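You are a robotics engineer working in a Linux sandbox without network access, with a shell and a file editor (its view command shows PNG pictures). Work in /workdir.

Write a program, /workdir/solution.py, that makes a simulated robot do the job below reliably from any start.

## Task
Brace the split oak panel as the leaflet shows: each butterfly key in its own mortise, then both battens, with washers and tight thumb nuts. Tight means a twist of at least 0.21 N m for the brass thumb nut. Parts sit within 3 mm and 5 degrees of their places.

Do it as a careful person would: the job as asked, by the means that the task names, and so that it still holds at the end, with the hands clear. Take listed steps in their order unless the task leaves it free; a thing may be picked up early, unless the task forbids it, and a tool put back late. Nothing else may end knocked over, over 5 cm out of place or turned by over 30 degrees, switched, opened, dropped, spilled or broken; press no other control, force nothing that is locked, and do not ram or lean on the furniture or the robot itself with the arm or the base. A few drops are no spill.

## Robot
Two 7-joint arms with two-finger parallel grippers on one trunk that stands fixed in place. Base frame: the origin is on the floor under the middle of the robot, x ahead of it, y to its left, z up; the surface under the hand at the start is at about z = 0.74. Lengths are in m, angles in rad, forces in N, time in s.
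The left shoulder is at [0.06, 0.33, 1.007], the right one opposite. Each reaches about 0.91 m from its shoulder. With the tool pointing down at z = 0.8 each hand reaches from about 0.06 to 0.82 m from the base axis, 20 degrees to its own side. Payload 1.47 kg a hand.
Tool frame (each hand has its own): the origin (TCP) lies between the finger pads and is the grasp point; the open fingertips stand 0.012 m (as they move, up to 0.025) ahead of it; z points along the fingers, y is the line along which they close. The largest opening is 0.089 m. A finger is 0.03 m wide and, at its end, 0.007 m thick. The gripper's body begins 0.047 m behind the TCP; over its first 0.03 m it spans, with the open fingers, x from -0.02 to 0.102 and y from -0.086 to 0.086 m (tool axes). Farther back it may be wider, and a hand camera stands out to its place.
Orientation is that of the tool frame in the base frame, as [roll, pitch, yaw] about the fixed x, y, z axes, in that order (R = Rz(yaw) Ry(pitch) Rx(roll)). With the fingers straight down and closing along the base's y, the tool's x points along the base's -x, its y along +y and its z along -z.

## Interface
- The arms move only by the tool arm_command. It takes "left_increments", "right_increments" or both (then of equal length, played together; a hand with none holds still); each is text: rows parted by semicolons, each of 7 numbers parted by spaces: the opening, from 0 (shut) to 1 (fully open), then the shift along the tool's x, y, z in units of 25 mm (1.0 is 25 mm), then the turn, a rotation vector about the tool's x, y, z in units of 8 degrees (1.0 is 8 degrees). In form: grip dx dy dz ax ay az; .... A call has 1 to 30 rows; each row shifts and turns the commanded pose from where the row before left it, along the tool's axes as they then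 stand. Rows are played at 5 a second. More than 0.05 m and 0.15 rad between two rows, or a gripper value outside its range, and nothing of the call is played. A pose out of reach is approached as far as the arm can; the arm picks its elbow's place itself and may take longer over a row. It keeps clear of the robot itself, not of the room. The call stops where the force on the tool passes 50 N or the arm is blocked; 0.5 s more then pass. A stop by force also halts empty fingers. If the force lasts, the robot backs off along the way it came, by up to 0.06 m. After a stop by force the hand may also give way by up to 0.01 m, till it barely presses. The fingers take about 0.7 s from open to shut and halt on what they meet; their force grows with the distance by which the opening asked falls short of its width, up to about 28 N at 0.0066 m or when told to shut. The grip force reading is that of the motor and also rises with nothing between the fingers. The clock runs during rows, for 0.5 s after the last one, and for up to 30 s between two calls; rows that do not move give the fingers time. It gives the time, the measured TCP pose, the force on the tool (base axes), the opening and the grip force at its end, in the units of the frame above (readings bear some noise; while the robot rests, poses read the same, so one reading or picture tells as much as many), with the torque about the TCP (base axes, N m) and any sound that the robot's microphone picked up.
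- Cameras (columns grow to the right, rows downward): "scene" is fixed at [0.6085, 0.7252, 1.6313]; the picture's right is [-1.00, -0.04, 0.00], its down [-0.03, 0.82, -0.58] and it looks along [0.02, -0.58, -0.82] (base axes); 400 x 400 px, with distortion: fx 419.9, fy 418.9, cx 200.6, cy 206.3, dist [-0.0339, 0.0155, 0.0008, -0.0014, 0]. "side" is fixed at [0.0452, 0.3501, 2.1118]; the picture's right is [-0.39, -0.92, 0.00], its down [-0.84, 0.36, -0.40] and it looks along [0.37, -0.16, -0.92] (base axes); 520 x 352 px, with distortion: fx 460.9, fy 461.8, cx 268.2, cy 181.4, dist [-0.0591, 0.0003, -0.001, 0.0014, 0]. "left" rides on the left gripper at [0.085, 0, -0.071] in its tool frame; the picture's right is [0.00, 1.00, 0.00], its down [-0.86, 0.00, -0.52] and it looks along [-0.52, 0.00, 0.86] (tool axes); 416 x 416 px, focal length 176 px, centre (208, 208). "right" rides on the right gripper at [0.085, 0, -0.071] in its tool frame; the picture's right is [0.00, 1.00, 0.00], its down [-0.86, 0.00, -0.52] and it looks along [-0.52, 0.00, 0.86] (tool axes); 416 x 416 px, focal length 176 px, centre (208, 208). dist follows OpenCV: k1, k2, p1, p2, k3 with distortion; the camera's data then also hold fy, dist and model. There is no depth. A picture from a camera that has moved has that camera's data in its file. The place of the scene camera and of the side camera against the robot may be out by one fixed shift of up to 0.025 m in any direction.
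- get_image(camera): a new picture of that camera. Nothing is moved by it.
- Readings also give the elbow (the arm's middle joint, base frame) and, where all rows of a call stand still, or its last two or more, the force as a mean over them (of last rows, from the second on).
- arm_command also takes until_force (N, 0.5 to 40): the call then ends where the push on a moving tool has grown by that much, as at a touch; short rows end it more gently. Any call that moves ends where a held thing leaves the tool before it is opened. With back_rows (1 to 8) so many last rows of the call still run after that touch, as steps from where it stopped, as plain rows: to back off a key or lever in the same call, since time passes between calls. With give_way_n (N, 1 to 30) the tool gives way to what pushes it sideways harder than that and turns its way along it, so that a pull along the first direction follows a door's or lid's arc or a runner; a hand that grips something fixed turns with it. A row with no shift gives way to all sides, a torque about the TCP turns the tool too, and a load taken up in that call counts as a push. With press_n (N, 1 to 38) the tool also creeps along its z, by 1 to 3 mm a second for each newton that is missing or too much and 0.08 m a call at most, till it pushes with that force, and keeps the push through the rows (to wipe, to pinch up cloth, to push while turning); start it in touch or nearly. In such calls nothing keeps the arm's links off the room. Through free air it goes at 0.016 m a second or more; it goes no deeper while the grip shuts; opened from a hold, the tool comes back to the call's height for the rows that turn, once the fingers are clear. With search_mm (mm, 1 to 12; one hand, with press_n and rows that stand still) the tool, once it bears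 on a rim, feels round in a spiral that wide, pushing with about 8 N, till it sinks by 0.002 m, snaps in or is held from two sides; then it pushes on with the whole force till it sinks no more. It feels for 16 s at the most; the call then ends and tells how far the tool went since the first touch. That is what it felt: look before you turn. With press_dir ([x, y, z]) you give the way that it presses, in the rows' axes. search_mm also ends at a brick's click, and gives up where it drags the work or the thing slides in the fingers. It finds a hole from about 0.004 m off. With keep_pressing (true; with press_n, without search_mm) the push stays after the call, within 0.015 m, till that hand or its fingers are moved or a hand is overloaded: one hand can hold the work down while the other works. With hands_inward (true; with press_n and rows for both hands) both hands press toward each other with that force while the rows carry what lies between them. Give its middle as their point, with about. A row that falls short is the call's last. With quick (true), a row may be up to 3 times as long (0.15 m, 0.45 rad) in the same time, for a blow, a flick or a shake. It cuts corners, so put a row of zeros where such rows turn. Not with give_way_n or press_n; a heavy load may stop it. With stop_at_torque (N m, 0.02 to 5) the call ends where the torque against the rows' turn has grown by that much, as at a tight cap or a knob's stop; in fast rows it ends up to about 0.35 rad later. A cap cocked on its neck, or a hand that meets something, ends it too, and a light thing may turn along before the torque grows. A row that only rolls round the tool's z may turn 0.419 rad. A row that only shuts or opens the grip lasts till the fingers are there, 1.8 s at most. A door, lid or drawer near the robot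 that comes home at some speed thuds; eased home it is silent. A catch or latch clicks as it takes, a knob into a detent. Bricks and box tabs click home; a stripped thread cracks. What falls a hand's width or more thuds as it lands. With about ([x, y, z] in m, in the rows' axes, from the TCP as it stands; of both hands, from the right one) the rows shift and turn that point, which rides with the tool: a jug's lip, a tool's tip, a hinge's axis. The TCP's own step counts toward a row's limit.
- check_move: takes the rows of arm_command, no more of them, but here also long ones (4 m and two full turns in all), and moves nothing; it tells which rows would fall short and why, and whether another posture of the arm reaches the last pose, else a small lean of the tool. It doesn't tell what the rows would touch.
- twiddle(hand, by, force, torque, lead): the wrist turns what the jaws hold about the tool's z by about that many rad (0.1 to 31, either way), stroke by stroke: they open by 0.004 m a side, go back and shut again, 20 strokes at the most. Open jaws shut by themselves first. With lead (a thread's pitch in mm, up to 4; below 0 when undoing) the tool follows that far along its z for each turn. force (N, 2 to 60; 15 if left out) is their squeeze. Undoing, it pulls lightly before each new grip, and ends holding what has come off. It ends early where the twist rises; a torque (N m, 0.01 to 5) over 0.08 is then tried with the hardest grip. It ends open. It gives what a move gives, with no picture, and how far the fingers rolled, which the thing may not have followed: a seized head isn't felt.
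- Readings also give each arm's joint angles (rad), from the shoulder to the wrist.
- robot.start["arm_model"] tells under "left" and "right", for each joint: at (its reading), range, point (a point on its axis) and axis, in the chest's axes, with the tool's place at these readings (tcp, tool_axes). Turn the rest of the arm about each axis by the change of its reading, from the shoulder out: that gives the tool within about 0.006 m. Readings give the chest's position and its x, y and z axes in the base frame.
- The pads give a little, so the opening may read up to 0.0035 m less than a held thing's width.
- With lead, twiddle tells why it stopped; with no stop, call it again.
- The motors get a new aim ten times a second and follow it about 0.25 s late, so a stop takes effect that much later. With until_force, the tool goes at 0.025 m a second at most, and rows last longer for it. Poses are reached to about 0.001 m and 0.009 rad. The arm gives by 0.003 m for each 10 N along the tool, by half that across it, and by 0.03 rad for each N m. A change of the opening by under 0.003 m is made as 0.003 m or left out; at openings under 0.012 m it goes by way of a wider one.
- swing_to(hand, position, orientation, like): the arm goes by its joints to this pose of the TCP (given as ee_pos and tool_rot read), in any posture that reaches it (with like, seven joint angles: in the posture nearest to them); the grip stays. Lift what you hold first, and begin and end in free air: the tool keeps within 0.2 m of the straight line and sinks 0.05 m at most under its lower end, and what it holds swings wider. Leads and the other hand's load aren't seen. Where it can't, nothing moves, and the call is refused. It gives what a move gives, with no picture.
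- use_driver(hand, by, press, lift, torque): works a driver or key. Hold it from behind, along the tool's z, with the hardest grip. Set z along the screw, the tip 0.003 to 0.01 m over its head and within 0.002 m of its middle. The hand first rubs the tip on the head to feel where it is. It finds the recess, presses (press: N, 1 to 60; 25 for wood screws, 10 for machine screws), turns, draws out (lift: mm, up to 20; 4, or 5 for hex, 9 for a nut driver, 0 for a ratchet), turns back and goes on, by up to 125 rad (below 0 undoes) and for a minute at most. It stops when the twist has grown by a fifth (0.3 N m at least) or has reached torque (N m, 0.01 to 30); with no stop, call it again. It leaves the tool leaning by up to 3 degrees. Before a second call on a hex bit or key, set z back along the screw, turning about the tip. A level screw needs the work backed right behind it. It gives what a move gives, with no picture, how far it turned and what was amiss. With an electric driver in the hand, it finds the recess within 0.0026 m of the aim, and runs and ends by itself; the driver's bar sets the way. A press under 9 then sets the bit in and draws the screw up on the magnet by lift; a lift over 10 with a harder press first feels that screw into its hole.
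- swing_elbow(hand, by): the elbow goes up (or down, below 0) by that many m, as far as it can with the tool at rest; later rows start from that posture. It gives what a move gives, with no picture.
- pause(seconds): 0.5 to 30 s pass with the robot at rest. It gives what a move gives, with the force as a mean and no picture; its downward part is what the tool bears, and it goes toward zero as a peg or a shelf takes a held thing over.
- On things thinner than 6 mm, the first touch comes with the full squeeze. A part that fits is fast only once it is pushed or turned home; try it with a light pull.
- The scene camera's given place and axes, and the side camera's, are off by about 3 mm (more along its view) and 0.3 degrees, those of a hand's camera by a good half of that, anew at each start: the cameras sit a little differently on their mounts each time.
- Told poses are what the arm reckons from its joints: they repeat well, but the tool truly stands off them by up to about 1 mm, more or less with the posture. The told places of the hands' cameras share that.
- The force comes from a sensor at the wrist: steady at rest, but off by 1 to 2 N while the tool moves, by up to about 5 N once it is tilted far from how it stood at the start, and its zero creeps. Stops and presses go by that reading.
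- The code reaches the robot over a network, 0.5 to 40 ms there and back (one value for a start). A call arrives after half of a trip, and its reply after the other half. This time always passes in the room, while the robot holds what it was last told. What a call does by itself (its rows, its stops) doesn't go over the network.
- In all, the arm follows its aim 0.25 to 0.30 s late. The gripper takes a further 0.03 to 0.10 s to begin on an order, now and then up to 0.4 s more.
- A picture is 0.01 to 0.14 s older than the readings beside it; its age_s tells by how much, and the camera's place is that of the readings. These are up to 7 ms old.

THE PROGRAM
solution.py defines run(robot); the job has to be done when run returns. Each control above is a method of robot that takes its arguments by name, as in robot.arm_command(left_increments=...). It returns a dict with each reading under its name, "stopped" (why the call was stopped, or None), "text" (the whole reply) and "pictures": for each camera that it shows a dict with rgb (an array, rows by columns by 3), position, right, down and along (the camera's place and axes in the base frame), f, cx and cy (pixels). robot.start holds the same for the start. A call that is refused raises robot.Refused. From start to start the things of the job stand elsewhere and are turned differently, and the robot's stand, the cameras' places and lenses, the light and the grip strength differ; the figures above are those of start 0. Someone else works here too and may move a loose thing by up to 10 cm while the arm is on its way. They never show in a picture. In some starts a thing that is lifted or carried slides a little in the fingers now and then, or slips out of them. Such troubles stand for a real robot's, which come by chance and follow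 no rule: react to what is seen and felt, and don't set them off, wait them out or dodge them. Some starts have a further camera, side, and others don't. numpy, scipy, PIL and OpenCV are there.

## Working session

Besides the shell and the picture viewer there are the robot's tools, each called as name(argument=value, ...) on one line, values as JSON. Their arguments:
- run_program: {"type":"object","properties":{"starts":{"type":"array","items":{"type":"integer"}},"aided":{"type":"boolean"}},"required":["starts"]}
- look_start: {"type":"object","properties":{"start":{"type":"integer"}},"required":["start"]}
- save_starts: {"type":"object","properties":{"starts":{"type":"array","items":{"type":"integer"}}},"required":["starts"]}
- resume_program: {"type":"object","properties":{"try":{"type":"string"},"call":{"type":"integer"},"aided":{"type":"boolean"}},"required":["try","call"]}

Start 0 reads:
t: 0.0
left_ee_pos: [0.4166, 0.2013, 1.0672]
left_tool_rot: [3.141, 0.0, -3.14]
left_ft_force: [0.0, 0.0, 0.0]
left_wrist_torque: [0.0, 0.0, 0.0]
left_grip_width: 0.0889
left_finger_force: 0.2
left_joint angles: [0.663, -0.351, -0.262, 2.093, -0.091, 1.391, -2.709]
left_elbow: [0.0261, 0.3741, 1.3]
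right_ee_pos: [0.3729, -0.1198, 1.0694]
right_tool_rot: [-3.142, 0.0, 3.141]
right_ft_force: [0.0, 0.0, 0.0]
right_wrist_torque: [0.0, 0.0, 0.0]
right_grip_width: 0.0889
right_finger_force: 0.0
right_joint angles: [1.087, -0.382, -0.405, 2.091, -0.15, 1.407, -2.409]
right_elbow: [0.048, -0.397, 1.2971]
chest position: [-0.0, 0.0002, 1.0072]
chest axes: [[1.0, 0.0004, 0.0], [-0.0004, 1.0, 0.0], [0.0, 0.0, 1.0]]
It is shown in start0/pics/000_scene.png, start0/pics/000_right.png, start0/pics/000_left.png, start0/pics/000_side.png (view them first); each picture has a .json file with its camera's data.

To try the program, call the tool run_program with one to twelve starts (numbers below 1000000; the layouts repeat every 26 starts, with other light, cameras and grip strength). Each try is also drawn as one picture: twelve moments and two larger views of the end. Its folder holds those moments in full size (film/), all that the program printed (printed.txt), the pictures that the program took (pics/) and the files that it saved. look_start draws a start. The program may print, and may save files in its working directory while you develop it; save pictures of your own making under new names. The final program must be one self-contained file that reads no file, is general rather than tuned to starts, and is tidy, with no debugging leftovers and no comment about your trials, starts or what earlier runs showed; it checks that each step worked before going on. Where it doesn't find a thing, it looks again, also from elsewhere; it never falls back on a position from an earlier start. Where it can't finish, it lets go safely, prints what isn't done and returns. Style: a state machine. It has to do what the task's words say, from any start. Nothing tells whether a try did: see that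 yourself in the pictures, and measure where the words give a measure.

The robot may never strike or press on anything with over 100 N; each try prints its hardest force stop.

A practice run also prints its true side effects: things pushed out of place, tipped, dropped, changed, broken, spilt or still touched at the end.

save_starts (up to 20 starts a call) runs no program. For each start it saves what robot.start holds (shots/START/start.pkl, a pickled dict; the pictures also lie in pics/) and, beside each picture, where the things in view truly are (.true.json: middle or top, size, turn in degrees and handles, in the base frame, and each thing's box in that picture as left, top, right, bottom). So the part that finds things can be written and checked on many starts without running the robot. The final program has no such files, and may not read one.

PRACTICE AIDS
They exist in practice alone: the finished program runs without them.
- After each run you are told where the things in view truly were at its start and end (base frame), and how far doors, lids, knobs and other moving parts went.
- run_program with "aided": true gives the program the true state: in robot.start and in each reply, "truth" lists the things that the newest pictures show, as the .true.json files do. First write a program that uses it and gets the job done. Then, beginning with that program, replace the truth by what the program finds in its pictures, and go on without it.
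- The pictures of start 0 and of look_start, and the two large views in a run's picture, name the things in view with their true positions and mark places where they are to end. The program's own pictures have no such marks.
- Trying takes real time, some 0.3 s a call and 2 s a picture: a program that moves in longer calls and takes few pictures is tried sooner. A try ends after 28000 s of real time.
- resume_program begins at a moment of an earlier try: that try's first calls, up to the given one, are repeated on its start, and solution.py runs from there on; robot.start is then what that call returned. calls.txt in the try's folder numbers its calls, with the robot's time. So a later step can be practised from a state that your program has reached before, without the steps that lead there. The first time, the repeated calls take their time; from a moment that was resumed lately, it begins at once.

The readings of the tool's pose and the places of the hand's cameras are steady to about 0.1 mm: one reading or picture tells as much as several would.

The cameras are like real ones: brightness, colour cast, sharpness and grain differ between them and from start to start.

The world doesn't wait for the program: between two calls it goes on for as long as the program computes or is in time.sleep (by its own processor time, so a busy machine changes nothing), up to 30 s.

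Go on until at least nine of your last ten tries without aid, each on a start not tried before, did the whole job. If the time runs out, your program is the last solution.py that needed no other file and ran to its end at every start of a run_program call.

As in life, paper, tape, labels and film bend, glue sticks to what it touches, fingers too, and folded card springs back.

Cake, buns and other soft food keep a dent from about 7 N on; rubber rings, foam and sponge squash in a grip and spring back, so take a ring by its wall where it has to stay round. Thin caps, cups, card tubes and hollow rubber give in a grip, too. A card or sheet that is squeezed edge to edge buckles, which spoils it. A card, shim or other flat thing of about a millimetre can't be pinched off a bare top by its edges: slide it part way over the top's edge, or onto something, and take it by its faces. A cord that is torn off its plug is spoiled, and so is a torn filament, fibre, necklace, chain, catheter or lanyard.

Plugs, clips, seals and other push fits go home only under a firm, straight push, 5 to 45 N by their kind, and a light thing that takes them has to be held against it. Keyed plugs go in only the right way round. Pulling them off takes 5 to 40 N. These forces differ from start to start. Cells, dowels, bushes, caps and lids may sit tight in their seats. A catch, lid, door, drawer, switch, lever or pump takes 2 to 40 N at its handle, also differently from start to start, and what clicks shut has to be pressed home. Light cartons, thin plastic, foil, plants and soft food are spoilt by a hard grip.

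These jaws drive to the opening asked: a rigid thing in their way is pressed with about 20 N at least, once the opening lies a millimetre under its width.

```bash
cd /workdir; ls -laR . | head -60; for f in start0/pics/*.json; do echo $f; cat $f; echo; done; nproc; free -g; python3 -c "import sys,cv2,numpy,scipy; print(sys.version, cv2.__version__, numpy.__version__, scipy.__version__)"
```

```text
.:
total 16
drwxr-xr-x  4 agent agent 4096 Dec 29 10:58 .
drwxr-xr-x 22 root  root  4096 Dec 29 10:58 ..
drwxr-xr-x  2 agent agent 4096 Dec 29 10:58 pics
drwxr-xr-x  3 agent agent 4096 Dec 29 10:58 start0

./pics:
total 8
drwxr-xr-x 2 agent agent 4096 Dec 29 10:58 .
drwxr-xr-x 4 agent agent 4096 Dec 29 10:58 ..

./start0:
total 12
drwxr-xr-x 3 agent agent 4096 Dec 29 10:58 .
drwxr-xr-x 4 agent agent 4096 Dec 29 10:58 ..
drwxr-xr-x 2 agent agent 4096 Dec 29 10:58 pics

./start0/pics:
total 1132
drwxr-xr-x 2 agent agent   4096 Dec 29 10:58 .
drwxr-xr-x 3 agent agent   4096 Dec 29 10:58 ..
-rw-r--r-- 1 agent agent    196 Jan  1  1970 000_left.json
-rw-r--r-- 1 agent agent 276029 Jan  1  1970 000_left.png
-rw-r--r-- 1 agent agent    193 Jan  1  1970 000_right.json
-rw-r--r-- 1 agent agent 273625 Jan  1  1970 000_right.png
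-rw-r--r-- 1 agent agent    276 Jan  1  1970 000_scene.json
-rw-r--r-- 1 agent agent 275746 Jan  1  1970 000_scene.png
-rw-r--r-- 1 agent agent    276 Jan  1  1970 000_side.json
-rw-r--r-- 1 agent agent 300571 Jan  1  1970 000_side.png
start0/pics/000_left.json
{"position": [0.3321, 0.2008, 1.1376], "right": [0.0001, 1.0, -0.0005], "down": [0.8563, 0.0001, 0.5166], "along": [0.5166, -0.0005, -0.8563], "f": 175.5, "cx": 208.0, "cy": 208.0, "age_s": 0.049}
start0/pics/000_right.json
{"position": [0.288, -0.1192, 1.1404], "right": [0.0007, 1.0, -0.0013], "down": [0.8557, 0.0, 0.5175], "along": [0.5175, -0.0015, -0.8557], "f": 175.5, "cx": 208.0, "cy": 208.0, "age_s": 0.045}
start0/pics/000_scene.json
{"position": [0.6085, 0.7252, 1.6313], "right": [-0.9993, -0.0363, 0.0], "down": [-0.0297, 0.8162, -0.577], "along": [0.021, -0.5766, -0.8167], "f": 419.9, "cx": 200.6, "cy": 206.3, "fy": 418.9, "dist": [-0.0339, 0.0155, 0.0008, -0.0014, 0], "model": "radial", "age_s": 0.084}
start0/pics/000_side.json
{"position": [0.0452, 0.3501, 2.1118], "right": [-0.3936, -0.9193, 0.0], "down": [-0.8413, 0.3602, -0.403], "along": [0.3705, -0.1586, -0.9152], "f": 460.9, "cx": 268.2, "cy": 181.4, "fy": 461.8, "dist": [-0.0591, 0.0003, -0.001, 0.0014, 0], "model": "radial", "age_s": 0.075}
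2
               total        used        free      shared  buff/cache   available
Mem:               3           0           3           0           0           3
Swap:              0           0           0
3.13.15 (main, Aug  5 2026, 12:25:43) [GCC 15.3.0] 4.12.0 2.3.5 1.16.1
```

View /workdir/start0/pics/000_scene.png

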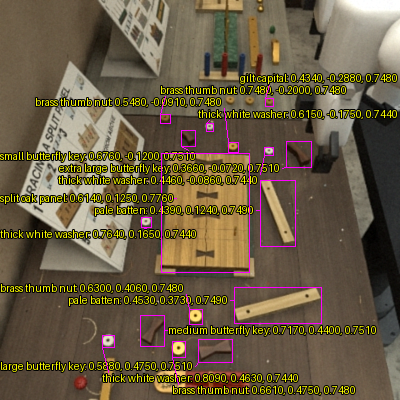

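View /workdir/start0/pics/000_right.png

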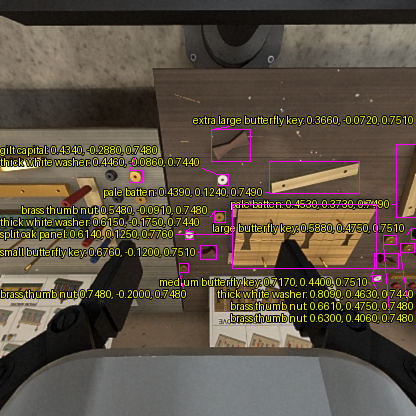

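View /workdir/start0/pics/000_left.png

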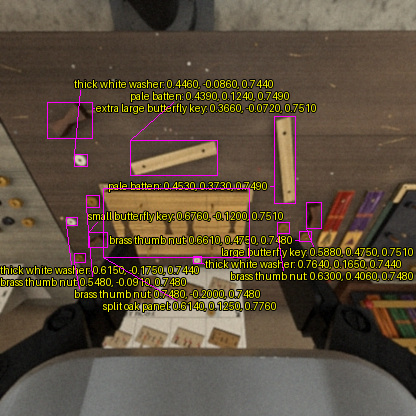

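View /workdir/start0/pics/000_side.png

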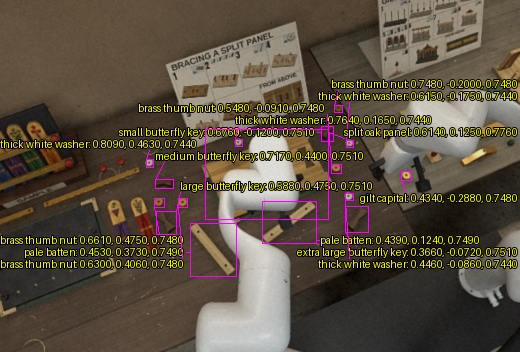

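save_starts(starts=[0,1,2,3,4,5,6,7,8,9,10,11,12])

```text
shots/0: start.pkl, pics/000_scene.true.json, pics/000_right.true.json, pics/000_left.true.json, pics/000_side.true.json
shots/1: start.pkl, pics/000_scene.true.json, pics/000_right.true.json, pics/000_left.true.json, pics/000_side.true.json
shots/2: start.pkl, pics/000_scene.true.json, pics/000_right.true.json, pics/000_left.true.json, pics/000_side.true.json
shots/3: start.pkl, pics/000_scene.true.json, pics/000_right.true.json, pics/000_left.true.json, pics/000_side.true.json
shots/4: start.pkl, pics/000_scene.true.json, pics/000_right.true.json, pics/000_left.true.json, pics/000_side.true.json
shots/5: start.pkl, pics/000_scene.true.json, pics/000_right.true.json, pics/000_left.true.json, pics/000_side.true.json
shots/6: start.pkl, pics/000_scene.true.json, pics/000_right.true.json, pics/000_left.true.json, pics/000_side.true.json
shots/7: start.pkl, pics/000_scene.true.json, pics/000_right.true.json, pics/000_left.true.json, pics/000_side.true.json
shots/8: start.pkl, pics/000_scene.true.json, pics/000_right.true.json, pics/000_left.true.json, pics/000_side.true.json
shots/9: start.pkl, pics/000_scene.true.json, pics/000_right.true.json, pics/000_left.true.json, pics/000_side.true.json
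shots/10: start.pkl, pics/000_scene.true.json, pics/000_right.true.json, pics/000_left.true.json, pics/000_side.true.json
shots/11: start.pkl, pics/000_scene.true.json, pics/000_right.true.json, pics/000_left.true.json, pics/000_side.true.json
shots/12: start.pkl, pics/000_scene.true.json, pics/000_right.true.json, pics/000_left.true.json, pics/000_side.true.json
```

```bash
cd /workdir; ls -R shots/0 shots/1; cat shots/0/pics/000_scene.true.json; echo; python3 -c "
import pickle
d=pickle.load(open('shots/0/start.pkl','rb'))
for k,v in d.items():
    if k=='pictures':
        for c,p in v.items(): print(c,{a:(b if a!='rgb' else b.shape) for a,b in p.items()})
    else: print(k,repr(v))
"
```

```text
shots/0:
pics
start.pkl

shots/0/pics:
000_left.json
000_left.png
000_left.true.json
000_right.json
000_right.png
000_right.true.json
000_scene.json
000_scene.png
000_scene.true.json
000_side.json
000_side.png
000_side.true.json

shots/1:
pics
start.pkl

shots/1/pics:
000_left.json
000_left.png
000_left.true.json
000_right.json
000_right.png
000_right.true.json
000_scene.json
000_scene.png
000_scene.true.json
000_side.json
000_side.png
000_side.true.json
{"time_s": 0.0, "things": [{"name": "small butterfly key", "centre": [0.676, -0.12, 0.751], "size": [0.021, 0.042, 0.022], "yaw": 33.0, "tilt": 0, "foot_top_z": [0.74, 0.762], "box": [181, 130, 195, 146]}, {"name": "large butterfly key", "centre": [0.588, 0.475, 0.751], "size": [0.027, 0.064, 0.022], "yaw": 107.0, "tilt": 0, "foot_top_z": [0.74, 0.762], "box": [198, 339, 232, 362]}, {"name": "medium butterfly key", "centre": [0.717, 0.44, 0.751], "size": [0.024, 0.053, 0.022], "yaw": -26.0, "tilt": 0, "foot_top_z": [0.74, 0.762], "box": [140, 315, 164, 346]}, {"name": "extra large butterfly key", "centre": [0.366, -0.072, 0.751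], "size": [0.03, 0.075, 0.022], "yaw": -153.0, "tilt": 0, "foot_top_z": [0.74, 0.762], "box": [286, 141, 311, 167]}, {"name": "pale batten", "centre": [0.453, 0.373, 0.749], "size": [0.026, 0.19, 0.018], "yaw": 107.0, "tilt": 0, "foot_top_z": [0.74, 0.758], "box": [234, 287, 321, 323]}, {"name": "pale batten", "centre": [0.439, 0.124, 0.749], "size": [0.026, 0.19, 0.018], "yaw": -165.0, "tilt": 0, "foot_top_z": [0.74, 0.758], "box": [260, 180, 295, 246]}, {"name": "thick white washer", "centre": [0.809, 0.463, 0.744], "size": [0.024, 0.024, 0.008], "yaw": -173.0, "tilt": 0, "foot_top_z": [0.74, 0.748], "box": [102, 335, 114, 347]}, {"name": "thick white washer", "centre": [0.764, 0.165, 0.744], "size": [0.024, 0.024, 0.008], "yaw": -23.0, "tilt": 0, "foot_top_z": [0.74, 0.748], "box": [141, 217, 151, 227]}, {"name": "thick white washer", "centre": [0.615, -0.175, 0.744], "size": [0.024, 0.024, 0.008], "yaw": 152.0, "tilt": 0, "foot_top_z": [0.74, 0.748], "box": [206, 123, 213, 131]}, {"name": "thick white washer", "centre": [0.446, -0.086, 0.744], "size": [0.024, 0.024, 0.008], "yaw": -118.0, "tilt": 0, "foot_top_z": [0.74, 0.748], "box": [264, 147, 273, 155]}, {"name": "brass thumb nut", "centre": [0.661, 0.475, 0.748], "size": [0.028, 0.028, 0.016], "yaw": -14.0, "tilt": 0, "foot_top_z": [0.74, 0.756], "box": [172, 341, 185, 357]}, {"name": "brass thumb nut", "centre": [0.63, 0.406, 0.748], "size": [0.028, 0.028, 0.016], "yaw": -35.0, "tilt": 0, "foot_top_z": [0.74, 0.756], "box": [189, 309, 202, 324]}, {"name": "brass thumb nut", "centre": [0.548, -0.091, 0.748], "size": [0.028, 0.028, 0.016], "yaw": -169.0, "tilt": 0, "foot_top_z": [0.74, 0.756], "box": [228, 142, 238, 152]}, {"name": "brass thumb nut", "centre": [0.748, -0.2, 0.748], "size": [0.028, 0.028, 0.016],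 "yaw": -20.0, "tilt": 0, "foot_top_z": [0.74, 0.756], "box": [160, 114, 170, 123]}, {"name": "gilt capital", "centre": [0.434, -0.288, 0.748], "size": [0.027, 0.027, 0.016], "yaw": -90.0, "tilt": 0, "foot_top_z": [0.74, 0.756], "box": [265, 98, 273, 106]}, {"name": "split oak panel", "centre": [0.614, 0.125, 0.776], "size": [0.34, 0.2, 0.064], "yaw": -90.0, "tilt": 0, "foot_top_z": [0.744, 0.808], "box": [161, 153, 249, 272]}]}
stopped None
text 't: 0.0\nleft_ee_pos: [0.4166, 0.2013, 1.0672]\nleft_tool_rot: [3.141, 0.0, -3.14]\nleft_ft_force: [0.0, 0.0, 0.0]\nleft_wrist_torque: [0.0, 0.0, 0.0]\nleft_grip_width: 0.0889\nleft_finger_force: 0.2\nleft_joint angles: [0.663, -0.351, -0.262, 2.093, -0.091, 1.391, -2.709]\nleft_elbow: [0.0261, 0.3741, 1.3]\nright_ee_pos: [0.3729, -0.1198, 1.0694]\nright_tool_rot: [-3.142, 0.0, 3.141]\nright_ft_force: [0.0, 0.0, 0.0]\nright_wrist_torque: [0.0, 0.0, 0.0]\nright_grip_width: 0.0889\nright_finger_force: 0.0\nright_joint angles: [1.087, -0.382, -0.405, 2.091, -0.15, 1.407, -2.409]\nright_elbow: [0.048, -0.397, 1.2971]\nchest position: [-0.0, 0.0002, 1.0072]\nchest axes: [[1.0, 0.0004, 0.0], [-0.0004, 1.0, 0.0], [0.0, 0.0, 1.0]]'
t 0.0
left_ee_pos [0.4166, 0.2013, 1.0672]
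left_tool_rot [3.141, 0.0, -3.14]
left_ft_force [0.0, 0.0, 0.0]
left_wrist_torque [0.0, 0.0, 0.0]
left_grip_width 0.0889
left_finger_force 0.2
left_joint angles [0.663, -0.351, -0.262, 2.093, -0.091, 1.391, -2.709]
left_elbow [0.0261, 0.3741, 1.3]
right_ee_pos [0.3729, -0.1198, 1.0694]
right_tool_rot [-3.142, 0.0, 3.141]
right_ft_force [0.0, 0.0, 0.0]
right_wrist_torque [0.0, 0.0, 0.0]
right_grip_width 0.0889
right_finger_force 0.0
right_joint angles [1.087, -0.382, -0.405, 2.091, -0.15, 1.407, -2.409]
right_elbow [0.048, -0.397, 1.2971]
chest position [-0.0, 0.0002, 1.0072]
chest axes [[1.0, 0.0004, 0.0], [-0.0004, 1.0, 0.0], [0.0, 0.0, 1.0]]
scene {'position': array([0.6085, 0.7252, 1.6313]), 'right': array([-0.9993, -0.0363,  0.    ]), 'down': array([-0.0297,  0.8162, -0.577 ]), 'along': array([ 0.021 , -0.5766, -0.8167]), 'f': 419.9, 'cx': 200.6, 'cy': 206.3, 'fy': 418.9, 'dist': array([-0.0339,  0.0155,  0.0008, -0.0014,  0.    ]), 'model': 'radial', 'age_s': 0.084, 'rgb': (400, 400, 3)}
right {'position': array([ 0.288 , -0.1192,  1.1404]), 'right': array([ 7.0e-04,  1.0e+00, -1.3e-03]), 'down': array([0.8557, 0.    , 0.5175]), 'along': array([ 0.5175, -0.0015, -0.8557]), 'f': 175.5, 'cx': 208.0, 'cy': 208.0, 'age_s': 0.045, 'rgb': (416, 416, 3)}
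left {'position': array([0.3321, 0.2008, 1.1376]), 'right': array([ 1.e-04,  1.e+00, -5.e-04]), 'down': array([8.563e-01, 1.000e-04, 5.166e-01]), 'along': array([ 5.166e-01, -5.000e-04, -8.563e-01]), 'f': 175.5, 'cx': 208.0, 'cy': 208.0, 'age_s': 0.049, 'rgb': (416, 416, 3)}
side {'position': array([0.0452, 0.3501, 2.1118]), 'right': array([-0.3936, -0.9193,  0.    ]), 'down': array([-0.8413,  0.3602, -0.403 ]), 'along': array([ 0.3705, -0.1586, -0.9152]), 'f': 460.9, 'cx': 268.2, 'cy': 181.4, 'fy': 461.8, 'dist': array([-0.0591,  0.0003, -0.001 ,  0.0014,  0.    ]), 'model': 'radial', 'age_s': 0.075, 'rgb': (352, 520, 3)}
arm_model {'left': {'at': [0.66288, -0.35151, -0.26232, 2.09248, -0.09076, 1.39068, -2.70893], 'range': [[-3.05433, 3.05433], [-2.02458, 2.05949], [-3.05433, 3.05433], [-0.05236, 3.15905], [-3.05433, 3.05433], [-1.65806, 3.10669], [-3.05433, 3.05433]], 'point': [[0.06, 0.33, 0.0], [0.06, 0.33, 0.0], [-0.0195, 0.3921, 0.2751], [0.0264, 0.3735, 0.2925], [0.3479, 0.233, 0.3069], [0.3479, 0.233, 0.3069], [0.4168, 0.2011, 0.2099]], 'axis': [[0.0, 0.0, -1.0], [0.6154, 0.7882, 0.0], [0.2714, -0.2119, -0.9389], [0.4024, 0.9111, -0.0893], [-0.8932, 0.4121, 0.1797], [0.4189, 0.908, -0.0001], [0.0005, -0.0001, 1.0]], 'slides': [False, False, False, False, False, False, False], 'tcp': [0.4168, 0.2011, 0.0601], 'tool_axes': [[-1.0, -0.0005, 0.0005], [-0.0005, 1.0, 0.0001], [-0.0005, 0.0001, -1.0]]}, 'right': {'at': [1.08682, -0.3824, -0.40404, 2.09178, -0.15027, 1.40621, -2.40786], 'range': [[-3.05433, 3.05433], [-2.02458, 2.05949], [-3.05433, 3.05433], [-0.05236, 3.15905], [-3.05433, 3.05433], [-1.65806, 3.10669], [-3.05433, 3.05433]], 'point': [[0.06, -0.33, 0.0], [0.06, -0.33, 0.0], [0.0091, -0.4268, 0.2718], [0.0482, -0.3968, 0.2898], [0.3162, -0.1706, 0.3092],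 [0.3162, -0.1706, 0.3092], [0.3727, -0.1198, 0.2122]], 'axis': [[0.0, 0.0, 1.0], [-0.8851, 0.4653, 0.0], [-0.1737, -0.3303, 0.9278], [-0.6441, 0.7507, 0.1467], [0.7326, 0.6606, -0.1641], [-0.6698, 0.7425, -0.0009], [0.0005, -0.0008, -1.0]], 'slides': [False, False, False, False, False, False, False], 'tcp': [0.3727, -0.1199, 0.0624], 'tool_axes': [[-1.0, -0.0002, -0.0005], [-0.0002, 1.0, -0.0008], [0.0005, -0.0008, -1.0]]}}
```

save_starts(starts=[13,14,15,16,17,18,19,20,21,22,23,24,25])

```text
shots/13: start.pkl, pics/000_scene.true.json, pics/000_right.true.json, pics/000_left.true.json, pics/000_side.true.json
shots/14: start.pkl, pics/000_scene.true.json, pics/000_right.true.json, pics/000_left.true.json, pics/000_side.true.json
shots/15: start.pkl, pics/000_scene.true.json, pics/000_right.true.json, pics/000_left.true.json, pics/000_side.true.json
shots/16: start.pkl, pics/000_scene.true.json, pics/000_right.true.json, pics/000_left.true.json, pics/000_side.true.json
shots/17: start.pkl, pics/000_scene.true.json, pics/000_right.true.json, pics/000_left.true.json, pics/000_side.true.json
shots/18: start.pkl, pics/000_scene.true.json, pics/000_right.true.json, pics/000_left.true.json, pics/000_side.true.json
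shots/19: start.pkl, pics/000_scene.true.json, pics/000_right.true.json, pics/000_left.true.json, pics/000_side.true.json
shots/20: start.pkl, pics/000_scene.true.json, pics/000_right.true.json, pics/000_left.true.json, pics/000_side.true.json
shots/21: start.pkl, pics/000_scene.true.json, pics/000_right.true.json, pics/000_left.true.json, pics/000_side.true.json
shots/22: start.pkl, pics/000_scene.true.json, pics/000_right.true.json, pics/000_left.true.json, pics/000_side.true.json
shots/23: start.pkl, pics/000_scene.true.json, pics/000_right.true.json, pics/000_left.true.json, pics/000_side.true.json
shots/24: start.pkl, pics/000_scene.true.json, pics/000_right.true.json, pics/000_left.true.json, pics/000_side.true.json
shots/25: start.pkl, pics/000_scene.true.json, pics/000_right.true.json, pics/000_left.true.json, pics/000_side.true.json
```

```bash
cd /workdir; mkdir -p dev v; cat > dev/util.py <<'E'
import pickle, json, numpy as np, cv2
def start(n): return pickle.load(open(f'/workdir/shots/{n}/start.pkl','rb'))
def truth(n):
    out={}
    import glob
    for f in glob.glob(f'/workdir/shots/{n}/pics/*.true.json'):
        for t in json.load(open(f))['things']:
            out[(t['name'],tuple(t['centre']))]=t
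    return list(out.values())
def save(name,rgb): cv2.imwrite('/workdir/v/'+name,cv2.cvtColor(rgb,cv2.COLOR_RGB2BGR))
def up(im,k): return cv2.resize(im,None,fx=k,fy=k,interpolation=cv2.INTER_CUBIC)
def sheet(ims,cols):
    h=max(i.shape[0] for i in ims); w=max(i.shape[1] for i in ims)
    rows=(len(ims)+cols-1)//cols
    o=np.zeros((rows*h,cols*w,3),np.uint8)
    for k,i in enumerate(ims):
        if i.ndim==2: i=np.dstack([i]*3)
        o[k//cols*h:k//cols*h+i.shape[0],k%cols*w:k%cols*w+i.shape[1]]=i
    return o
E
cd dev; python3 -c "
from util import *
d=start(0)
save('a.png',up(d['pictures']['scene']['rgb'],3))
save('b.png',up(d['pictures']['side']['rgb'],3))
for n in range(26):
    T=truth(n); d=start(n)
    p=[t for t in T if 'panel' in t['name']][0]
    from collections import Counter
    print(n,p['centre'],p['size'],p['yaw'],p['foot_top_z'],list(d['pictures']),np.round(d['pictures']['scene']['position'],2),dict(Counter(t['name'] for t in T)))
"
```

```text
0 [0.614, 0.125, 0.776] [0.34, 0.2, 0.064] -90.0 [0.744, 0.808] ['scene', 'right', 'left', 'side'] [0.61 0.73 1.63] {'small butterfly key': 1, 'large butterfly key': 1, 'medium butterfly key': 1, 'extra large butterfly key': 1, 'pale batten': 2, 'thick white washer': 4, 'brass thumb nut': 4, 'gilt capital': 1, 'split oak panel': 1}Traceback (most recent call last):
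  File "<string>", line 8, in <module>
    p=[t for t in T if 'panel' in t['name']][0]
      ~~~~~~~~~~~~~~~~~~~~~~~~~~~~~~~~~~~~~~^^^
IndexError: list index out of range
```

View /workdir/v/a.png

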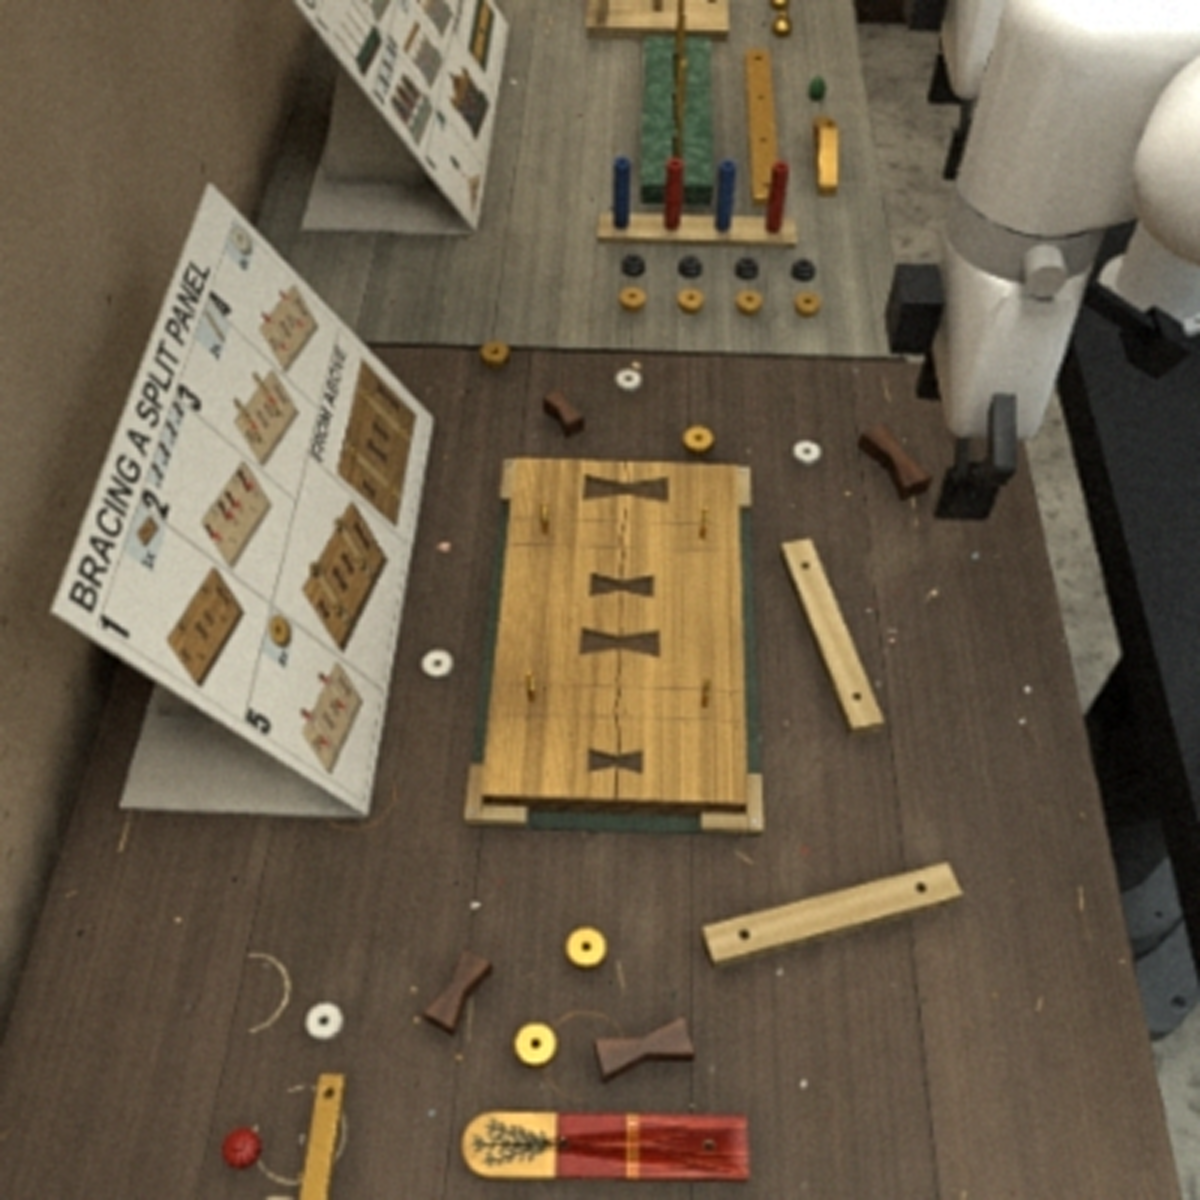

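View /workdir/v/b.png

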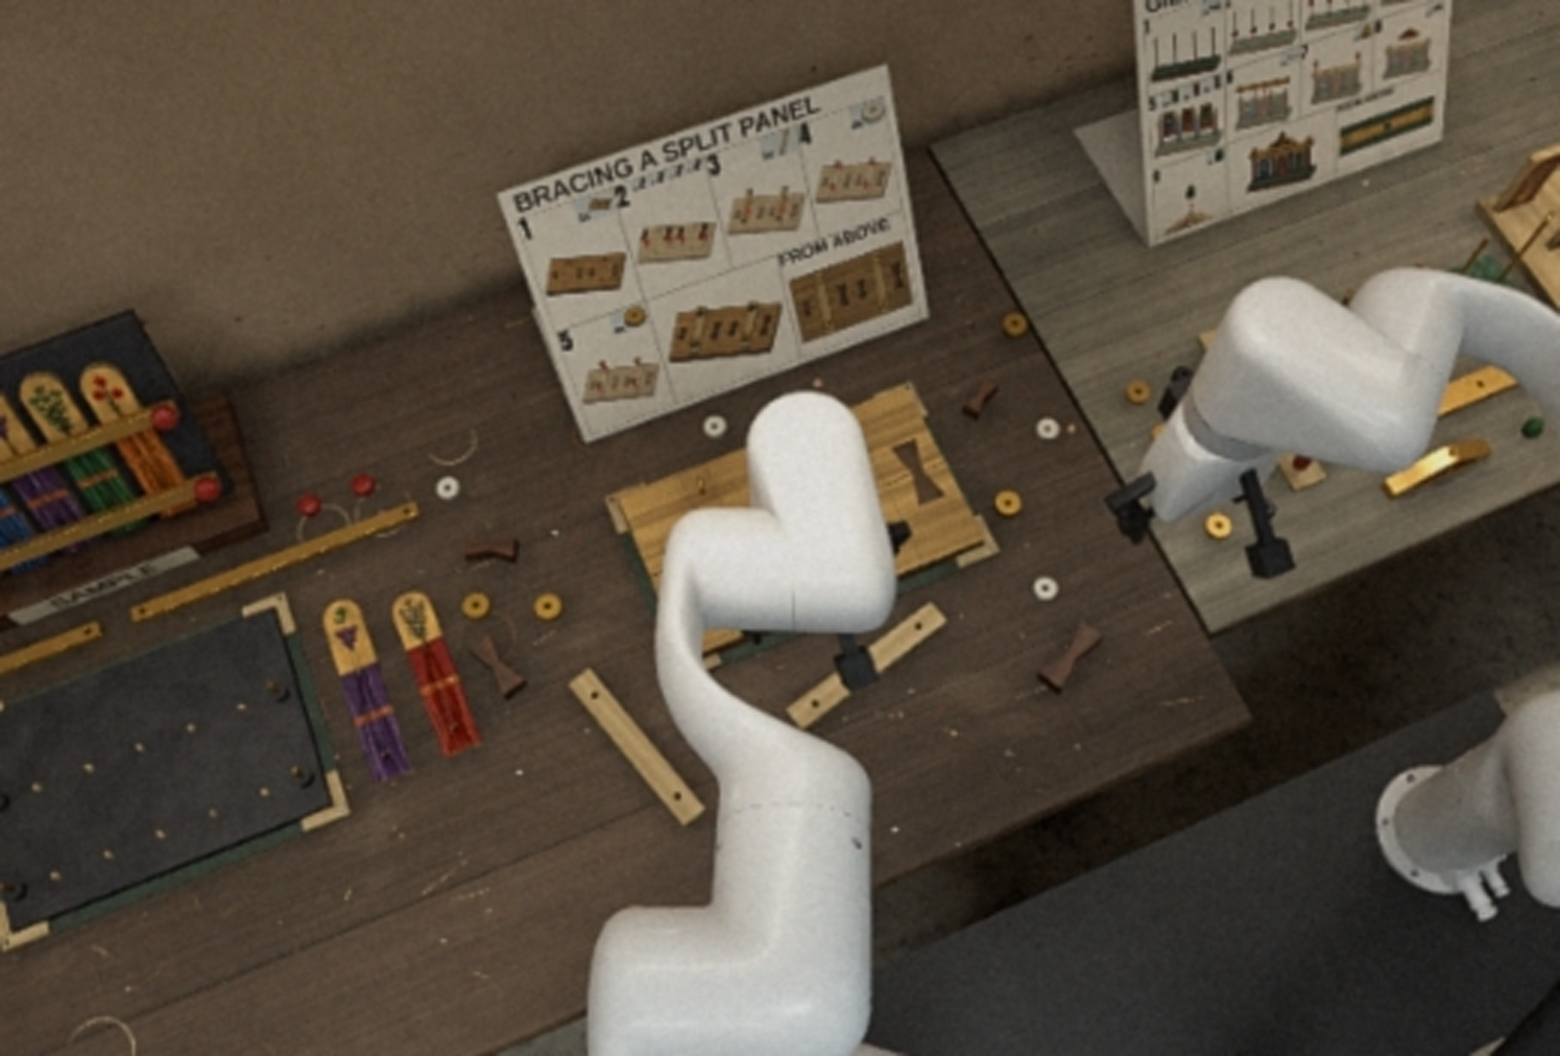

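```bash
cd /workdir/dev; python3 -c "
from util import *
from collections import Counter
for n in range(26):
    T=truth(n); d=start(n)
    p=[t for t in T if 'panel' in t['name']]
    print(n,[(q['centre'],q['size'],q['yaw'],q['foot_top_z']) for q in p],list(d['pictures']),np.round(d['pictures']['scene']['position'],2),dict(Counter(t['name'] for t in T)))
save('a.png',sheet([start(n)['pictures']['scene']['rgb'] for n in range(1,13)],4))
save('b.png',sheet([start(n)['pictures']['scene']['rgb'] for n in range(13,26)],5))
"
```

```text
0 [([0.614, 0.125, 0.776], [0.34, 0.2, 0.064], -90.0, [0.744, 0.808])] ['scene', 'right', 'left', 'side'] [0.61 0.73 1.63] {'small butterfly key': 1, 'large butterfly key': 1, 'medium butterfly key': 1, 'extra large butterfly key': 1, 'pale batten': 2, 'thick white washer': 4, 'brass thumb nut': 4, 'gilt capital': 1, 'split oak panel': 1}
1 [] ['scene', 'right', 'left', 'side'] [0.19 1.08 1.66] {'small butterfly key': 1, 'large butterfly key': 1, 'medium butterfly key': 1, 'extra large butterfly key': 1, 'pale batten': 2, 'thick white washer': 4, 'brass thumb nut': 4, 'gilt capital': 2}
2 [([0.564, 0.125, 0.776], [0.34, 0.2, 0.064], -90.0, [0.744, 0.808])] ['scene', 'right', 'left', 'side'] [0.24 0.69 1.56] {'small butterfly key': 1, 'large butterfly key': 1, 'medium butterfly key': 1, 'extra large butterfly key': 1, 'pale batten': 2, 'thick white washer': 4, 'brass thumb nut': 4, 'split oak panel': 1, 'gilt capital': 1}
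3 [] ['scene', 'right', 'left', 'side'] [0.36 0.9  1.4 ] {'small butterfly key': 1, 'large butterfly key': 1, 'medium butterfly key': 1, 'extra large butterfly key': 1, 'pale batten': 2, 'thick white washer': 4, 'brass thumb nut': 4, 'gilt capital': 2}
4 [([0.564, 0.025, 0.776], [0.34, 0.2, 0.064], -90.0, [0.744, 0.808])] ['scene', 'right', 'left', 'side'] [0.82 0.77 1.86] {'small butterfly key': 1, 'large butterfly key': 1, 'medium butterfly key': 1, 'extra large butterfly key': 1, 'pale batten': 2, 'thick white washer': 4, 'brass thumb nut': 4, 'split oak panel': 1, 'gilt capital': 1}
5 [([0.564, 0.025, 0.776], [0.34, 0.2, 0.064], -90.0, [0.744, 0.808])] ['scene', 'right', 'left', 'side'] [0.16 0.63 1.55] {'small butterfly key': 1, 'large butterfly key': 1, 'medium butterfly key': 1, 'extra large butterfly key': 1, 'pale batten': 2, 'thick white washer': 4, 'brass thumb nut': 4, 'split oak panel': 1, 'gilt capital': 1}
6 [] ['scene', 'right', 'left', 'side'] [0.18 1.16 1.65] {'small butterfly key': 1, 'large butterfly key': 1, 'medium butterfly key': 1, 'extra large butterfly key': 1, 'pale batten': 2, 'thick white washer': 4, 'brass thumb nut': 4, 'gilt capital': 2}
7 [] ['scene', 'right', 'left', 'side'] [0.32 0.65 1.46] {'small butterfly key': 1, 'large butterfly key': 1, 'medium butterfly key': 1, 'extra large butterfly key': 1, 'pale batten': 2, 'thick white washer': 4, 'brass thumb nut': 4, 'gilt capital': 2}
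8 [] ['scene', 'right', 'left', 'side'] [-0.04  0.97  1.57] {'small butterfly key': 1, 'large butterfly key': 1, 'medium butterfly key': 1, 'extra large butterfly key': 1, 'pale batten': 2, 'thick white washer': 4, 'brass thumb nut': 4, 'gilt capital': 2}
9 [([0.564, 0.125, 0.776], [0.34, 0.2, 0.064], -90.0, [0.744, 0.808])] ['scene', 'right', 'left', 'side'] [0.29 0.84 1.5 ] {'small butterfly key': 1, 'large butterfly key': 1, 'medium butterfly key': 1, 'extra large butterfly key': 1, 'pale batten': 2, 'thick white washer': 4, 'brass thumb nut': 4, 'split oak panel': 1, 'gilt capital': 1}
10 [([0.564, 0.175, 0.776], [0.34, 0.2, 0.064], -90.0, [0.744, 0.808])] ['scene', 'right', 'left', 'side'] [0.31 0.81 1.53] {'small butterfly key': 1, 'large butterfly key': 1, 'medium butterfly key': 1, 'extra large butterfly key': 1, 'pale batten': 2, 'thick white washer': 4, 'brass thumb nut': 4, 'split oak panel': 1, 'gilt capital': 1}
11 [] ['scene', 'right', 'left', 'side'] [0.78 0.77 1.52] {'small butterfly key': 1, 'large butterfly key': 1, 'medium butterfly key': 1, 'extra large butterfly key': 1, 'pale batten': 2, 'thick white washer': 4, 'brass thumb nut': 4, 'gilt capital': 2}
12 [([0.564, 0.175, 0.776], [0.34, 0.2, 0.064], -90.0, [0.744, 0.808])] ['scene', 'right', 'left', 'side'] [0.19 0.87 1.5 ] {'small butterfly key': 1, 'large butterfly key': 1, 'medium butterfly key': 1, 'extra large butterfly key': 1, 'pale batten': 2, 'thick white washer': 4, 'brass thumb nut': 4, 'split oak panel': 1, 'gilt capital': 1}
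13 [] ['scene', 'right', 'left', 'side'] [0.14 0.91 1.97] {'small butterfly key': 1, 'large butterfly key': 1, 'medium butterfly key': 1, 'extra large butterfly key': 1, 'pale batten': 2, 'thick white washer': 4, 'brass thumb nut': 4, 'gilt capital': 2}
14 [] ['scene', 'right', 'left', 'side'] [0.1  0.99 1.66] {'small butterfly key': 1, 'large butterfly key': 1, 'medium butterfly key': 1, 'extra large butterfly key': 1, 'pale batten': 2, 'thick white washer': 4, 'brass thumb nut': 4, 'gilt capital': 2}
15 [([0.564, 0.125, 0.776], [0.34, 0.2, 0.064], -90.0, [0.744, 0.808])] ['scene', 'right', 'left', 'side'] [-0.03  0.85  1.39] {'small butterfly key': 1, 'large butterfly key': 1, 'medium butterfly key': 1, 'extra large butterfly key': 1, 'pale batten': 2, 'thick white washer': 4, 'brass thumb nut': 4, 'gilt capital': 1, 'split oak panel': 1}
16 [([0.564, 0.125, 0.776], [0.34, 0.2, 0.064], -90.0, [0.744, 0.808])] ['scene', 'right', 'left', 'side'] [ 0.54 -0.42  1.63] {'small butterfly key': 1, 'large butterfly key': 1, 'medium butterfly key': 1, 'extra large butterfly key': 1, 'pale batten': 2, 'thick white washer': 4, 'brass thumb nut': 4, 'split oak panel': 1, 'gilt capital': 1}
17 [([0.564, 0.125, 0.776], [0.34, 0.2, 0.064], -90.0, [0.744, 0.808])] ['scene', 'right', 'left', 'side'] [ 0.15 -0.48  1.93] {'small butterfly key': 1, 'large butterfly key': 1, 'medium butterfly key': 1, 'extra large butterfly key': 1, 'pale batten': 2, 'thick white washer': 4, 'brass thumb nut': 4, 'split oak panel': 1, 'gilt capital': 1}
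18 [([0.564, 0.125, 0.776], [0.34, 0.2, 0.064], -90.0, [0.744, 0.808])] ['scene', 'right', 'left', 'side'] [0.23 0.8  1.51] {'small butterfly key': 1, 'large butterfly key': 1, 'medium butterfly key': 1, 'extra large butterfly key': 1, 'pale batten': 2, 'thick white washer': 4, 'brass thumb nut': 4, 'split oak panel': 1, 'gilt capital': 1}
19 [([0.564, 0.125, 0.776], [0.34, 0.2, 0.064], -90.0, [0.744, 0.808])] ['scene', 'right', 'left', 'side'] [0.19 1.2  1.64] {'small butterfly key': 1, 'large butterfly key': 1, 'medium butterfly key': 1, 'extra large butterfly key': 1, 'pale batten': 2, 'thick white washer': 4, 'brass thumb nut': 4, 'split oak panel': 1, 'gilt capital': 1}
20 [] ['scene', 'right', 'left', 'side'] [ 0.77 -0.28  1.64] {'small butterfly key': 1, 'large butterfly key': 1, 'medium butterfly key': 1, 'extra large butterfly key': 1, 'pale batten': 2, 'thick white washer': 4, 'brass thumb nut': 4, 'gilt capital': 2}
21 [([0.564, 0.125, 0.776], [0.34, 0.2, 0.064], -90.0, [0.744, 0.808])] ['scene', 'right', 'left', 'side'] [ 0.62 -0.41  1.63] {'small butterfly key': 1, 'large butterfly key': 1, 'medium butterfly key': 1, 'extra large butterfly key': 1, 'pale batten': 2, 'thick white washer': 4, 'brass thumb nut': 4, 'split oak panel': 1, 'gilt capital': 1}
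22 [] ['scene', 'right', 'left', 'side'] [-0.01  1.09  1.61] {'small butterfly key': 1, 'large butterfly key': 1, 'medium butterfly key': 1, 'extra large butterfly key': 1, 'pale batten': 2, 'thick white washer': 4, 'brass thumb nut': 4, 'gilt capital': 2}
23 [([0.564, 0.125, 0.776], [0.34, 0.2, 0.064], -90.0, [0.744, 0.808])] ['scene', 'right', 'left', 'side'] [0.02 1.02 1.74] {'small butterfly key': 1, 'large butterfly key': 1, 'medium butterfly key': 1, 'extra large butterfly key': 1, 'pale batten': 2, 'thick white washer': 4, 'brass thumb nut': 4, 'split oak panel': 1, 'gilt capital': 1}
24 [] ['scene', 'right', 'left', 'side'] [0.26 0.81 1.54] {'small butterfly key': 1, 'large butterfly key': 1, 'medium butterfly key': 1, 'extra large butterfly key': 1, 'pale batten': 2, 'thick white washer': 4, 'brass thumb nut': 4, 'gilt capital': 2}
25 [([0.564, 0.025, 0.776], [0.34, 0.2, 0.064], -90.0, [0.744, 0.808])] ['scene', 'right', 'left', 'side'] [ 0.22 -0.67  1.38] {'small butterfly key': 1, 'large butterfly key': 1, 'medium butterfly key': 1, 'extra large butterfly key': 1, 'pale batten': 2, 'thick white washer': 4, 'brass thumb nut': 4, 'split oak panel': 1, 'gilt capital': 1}
```

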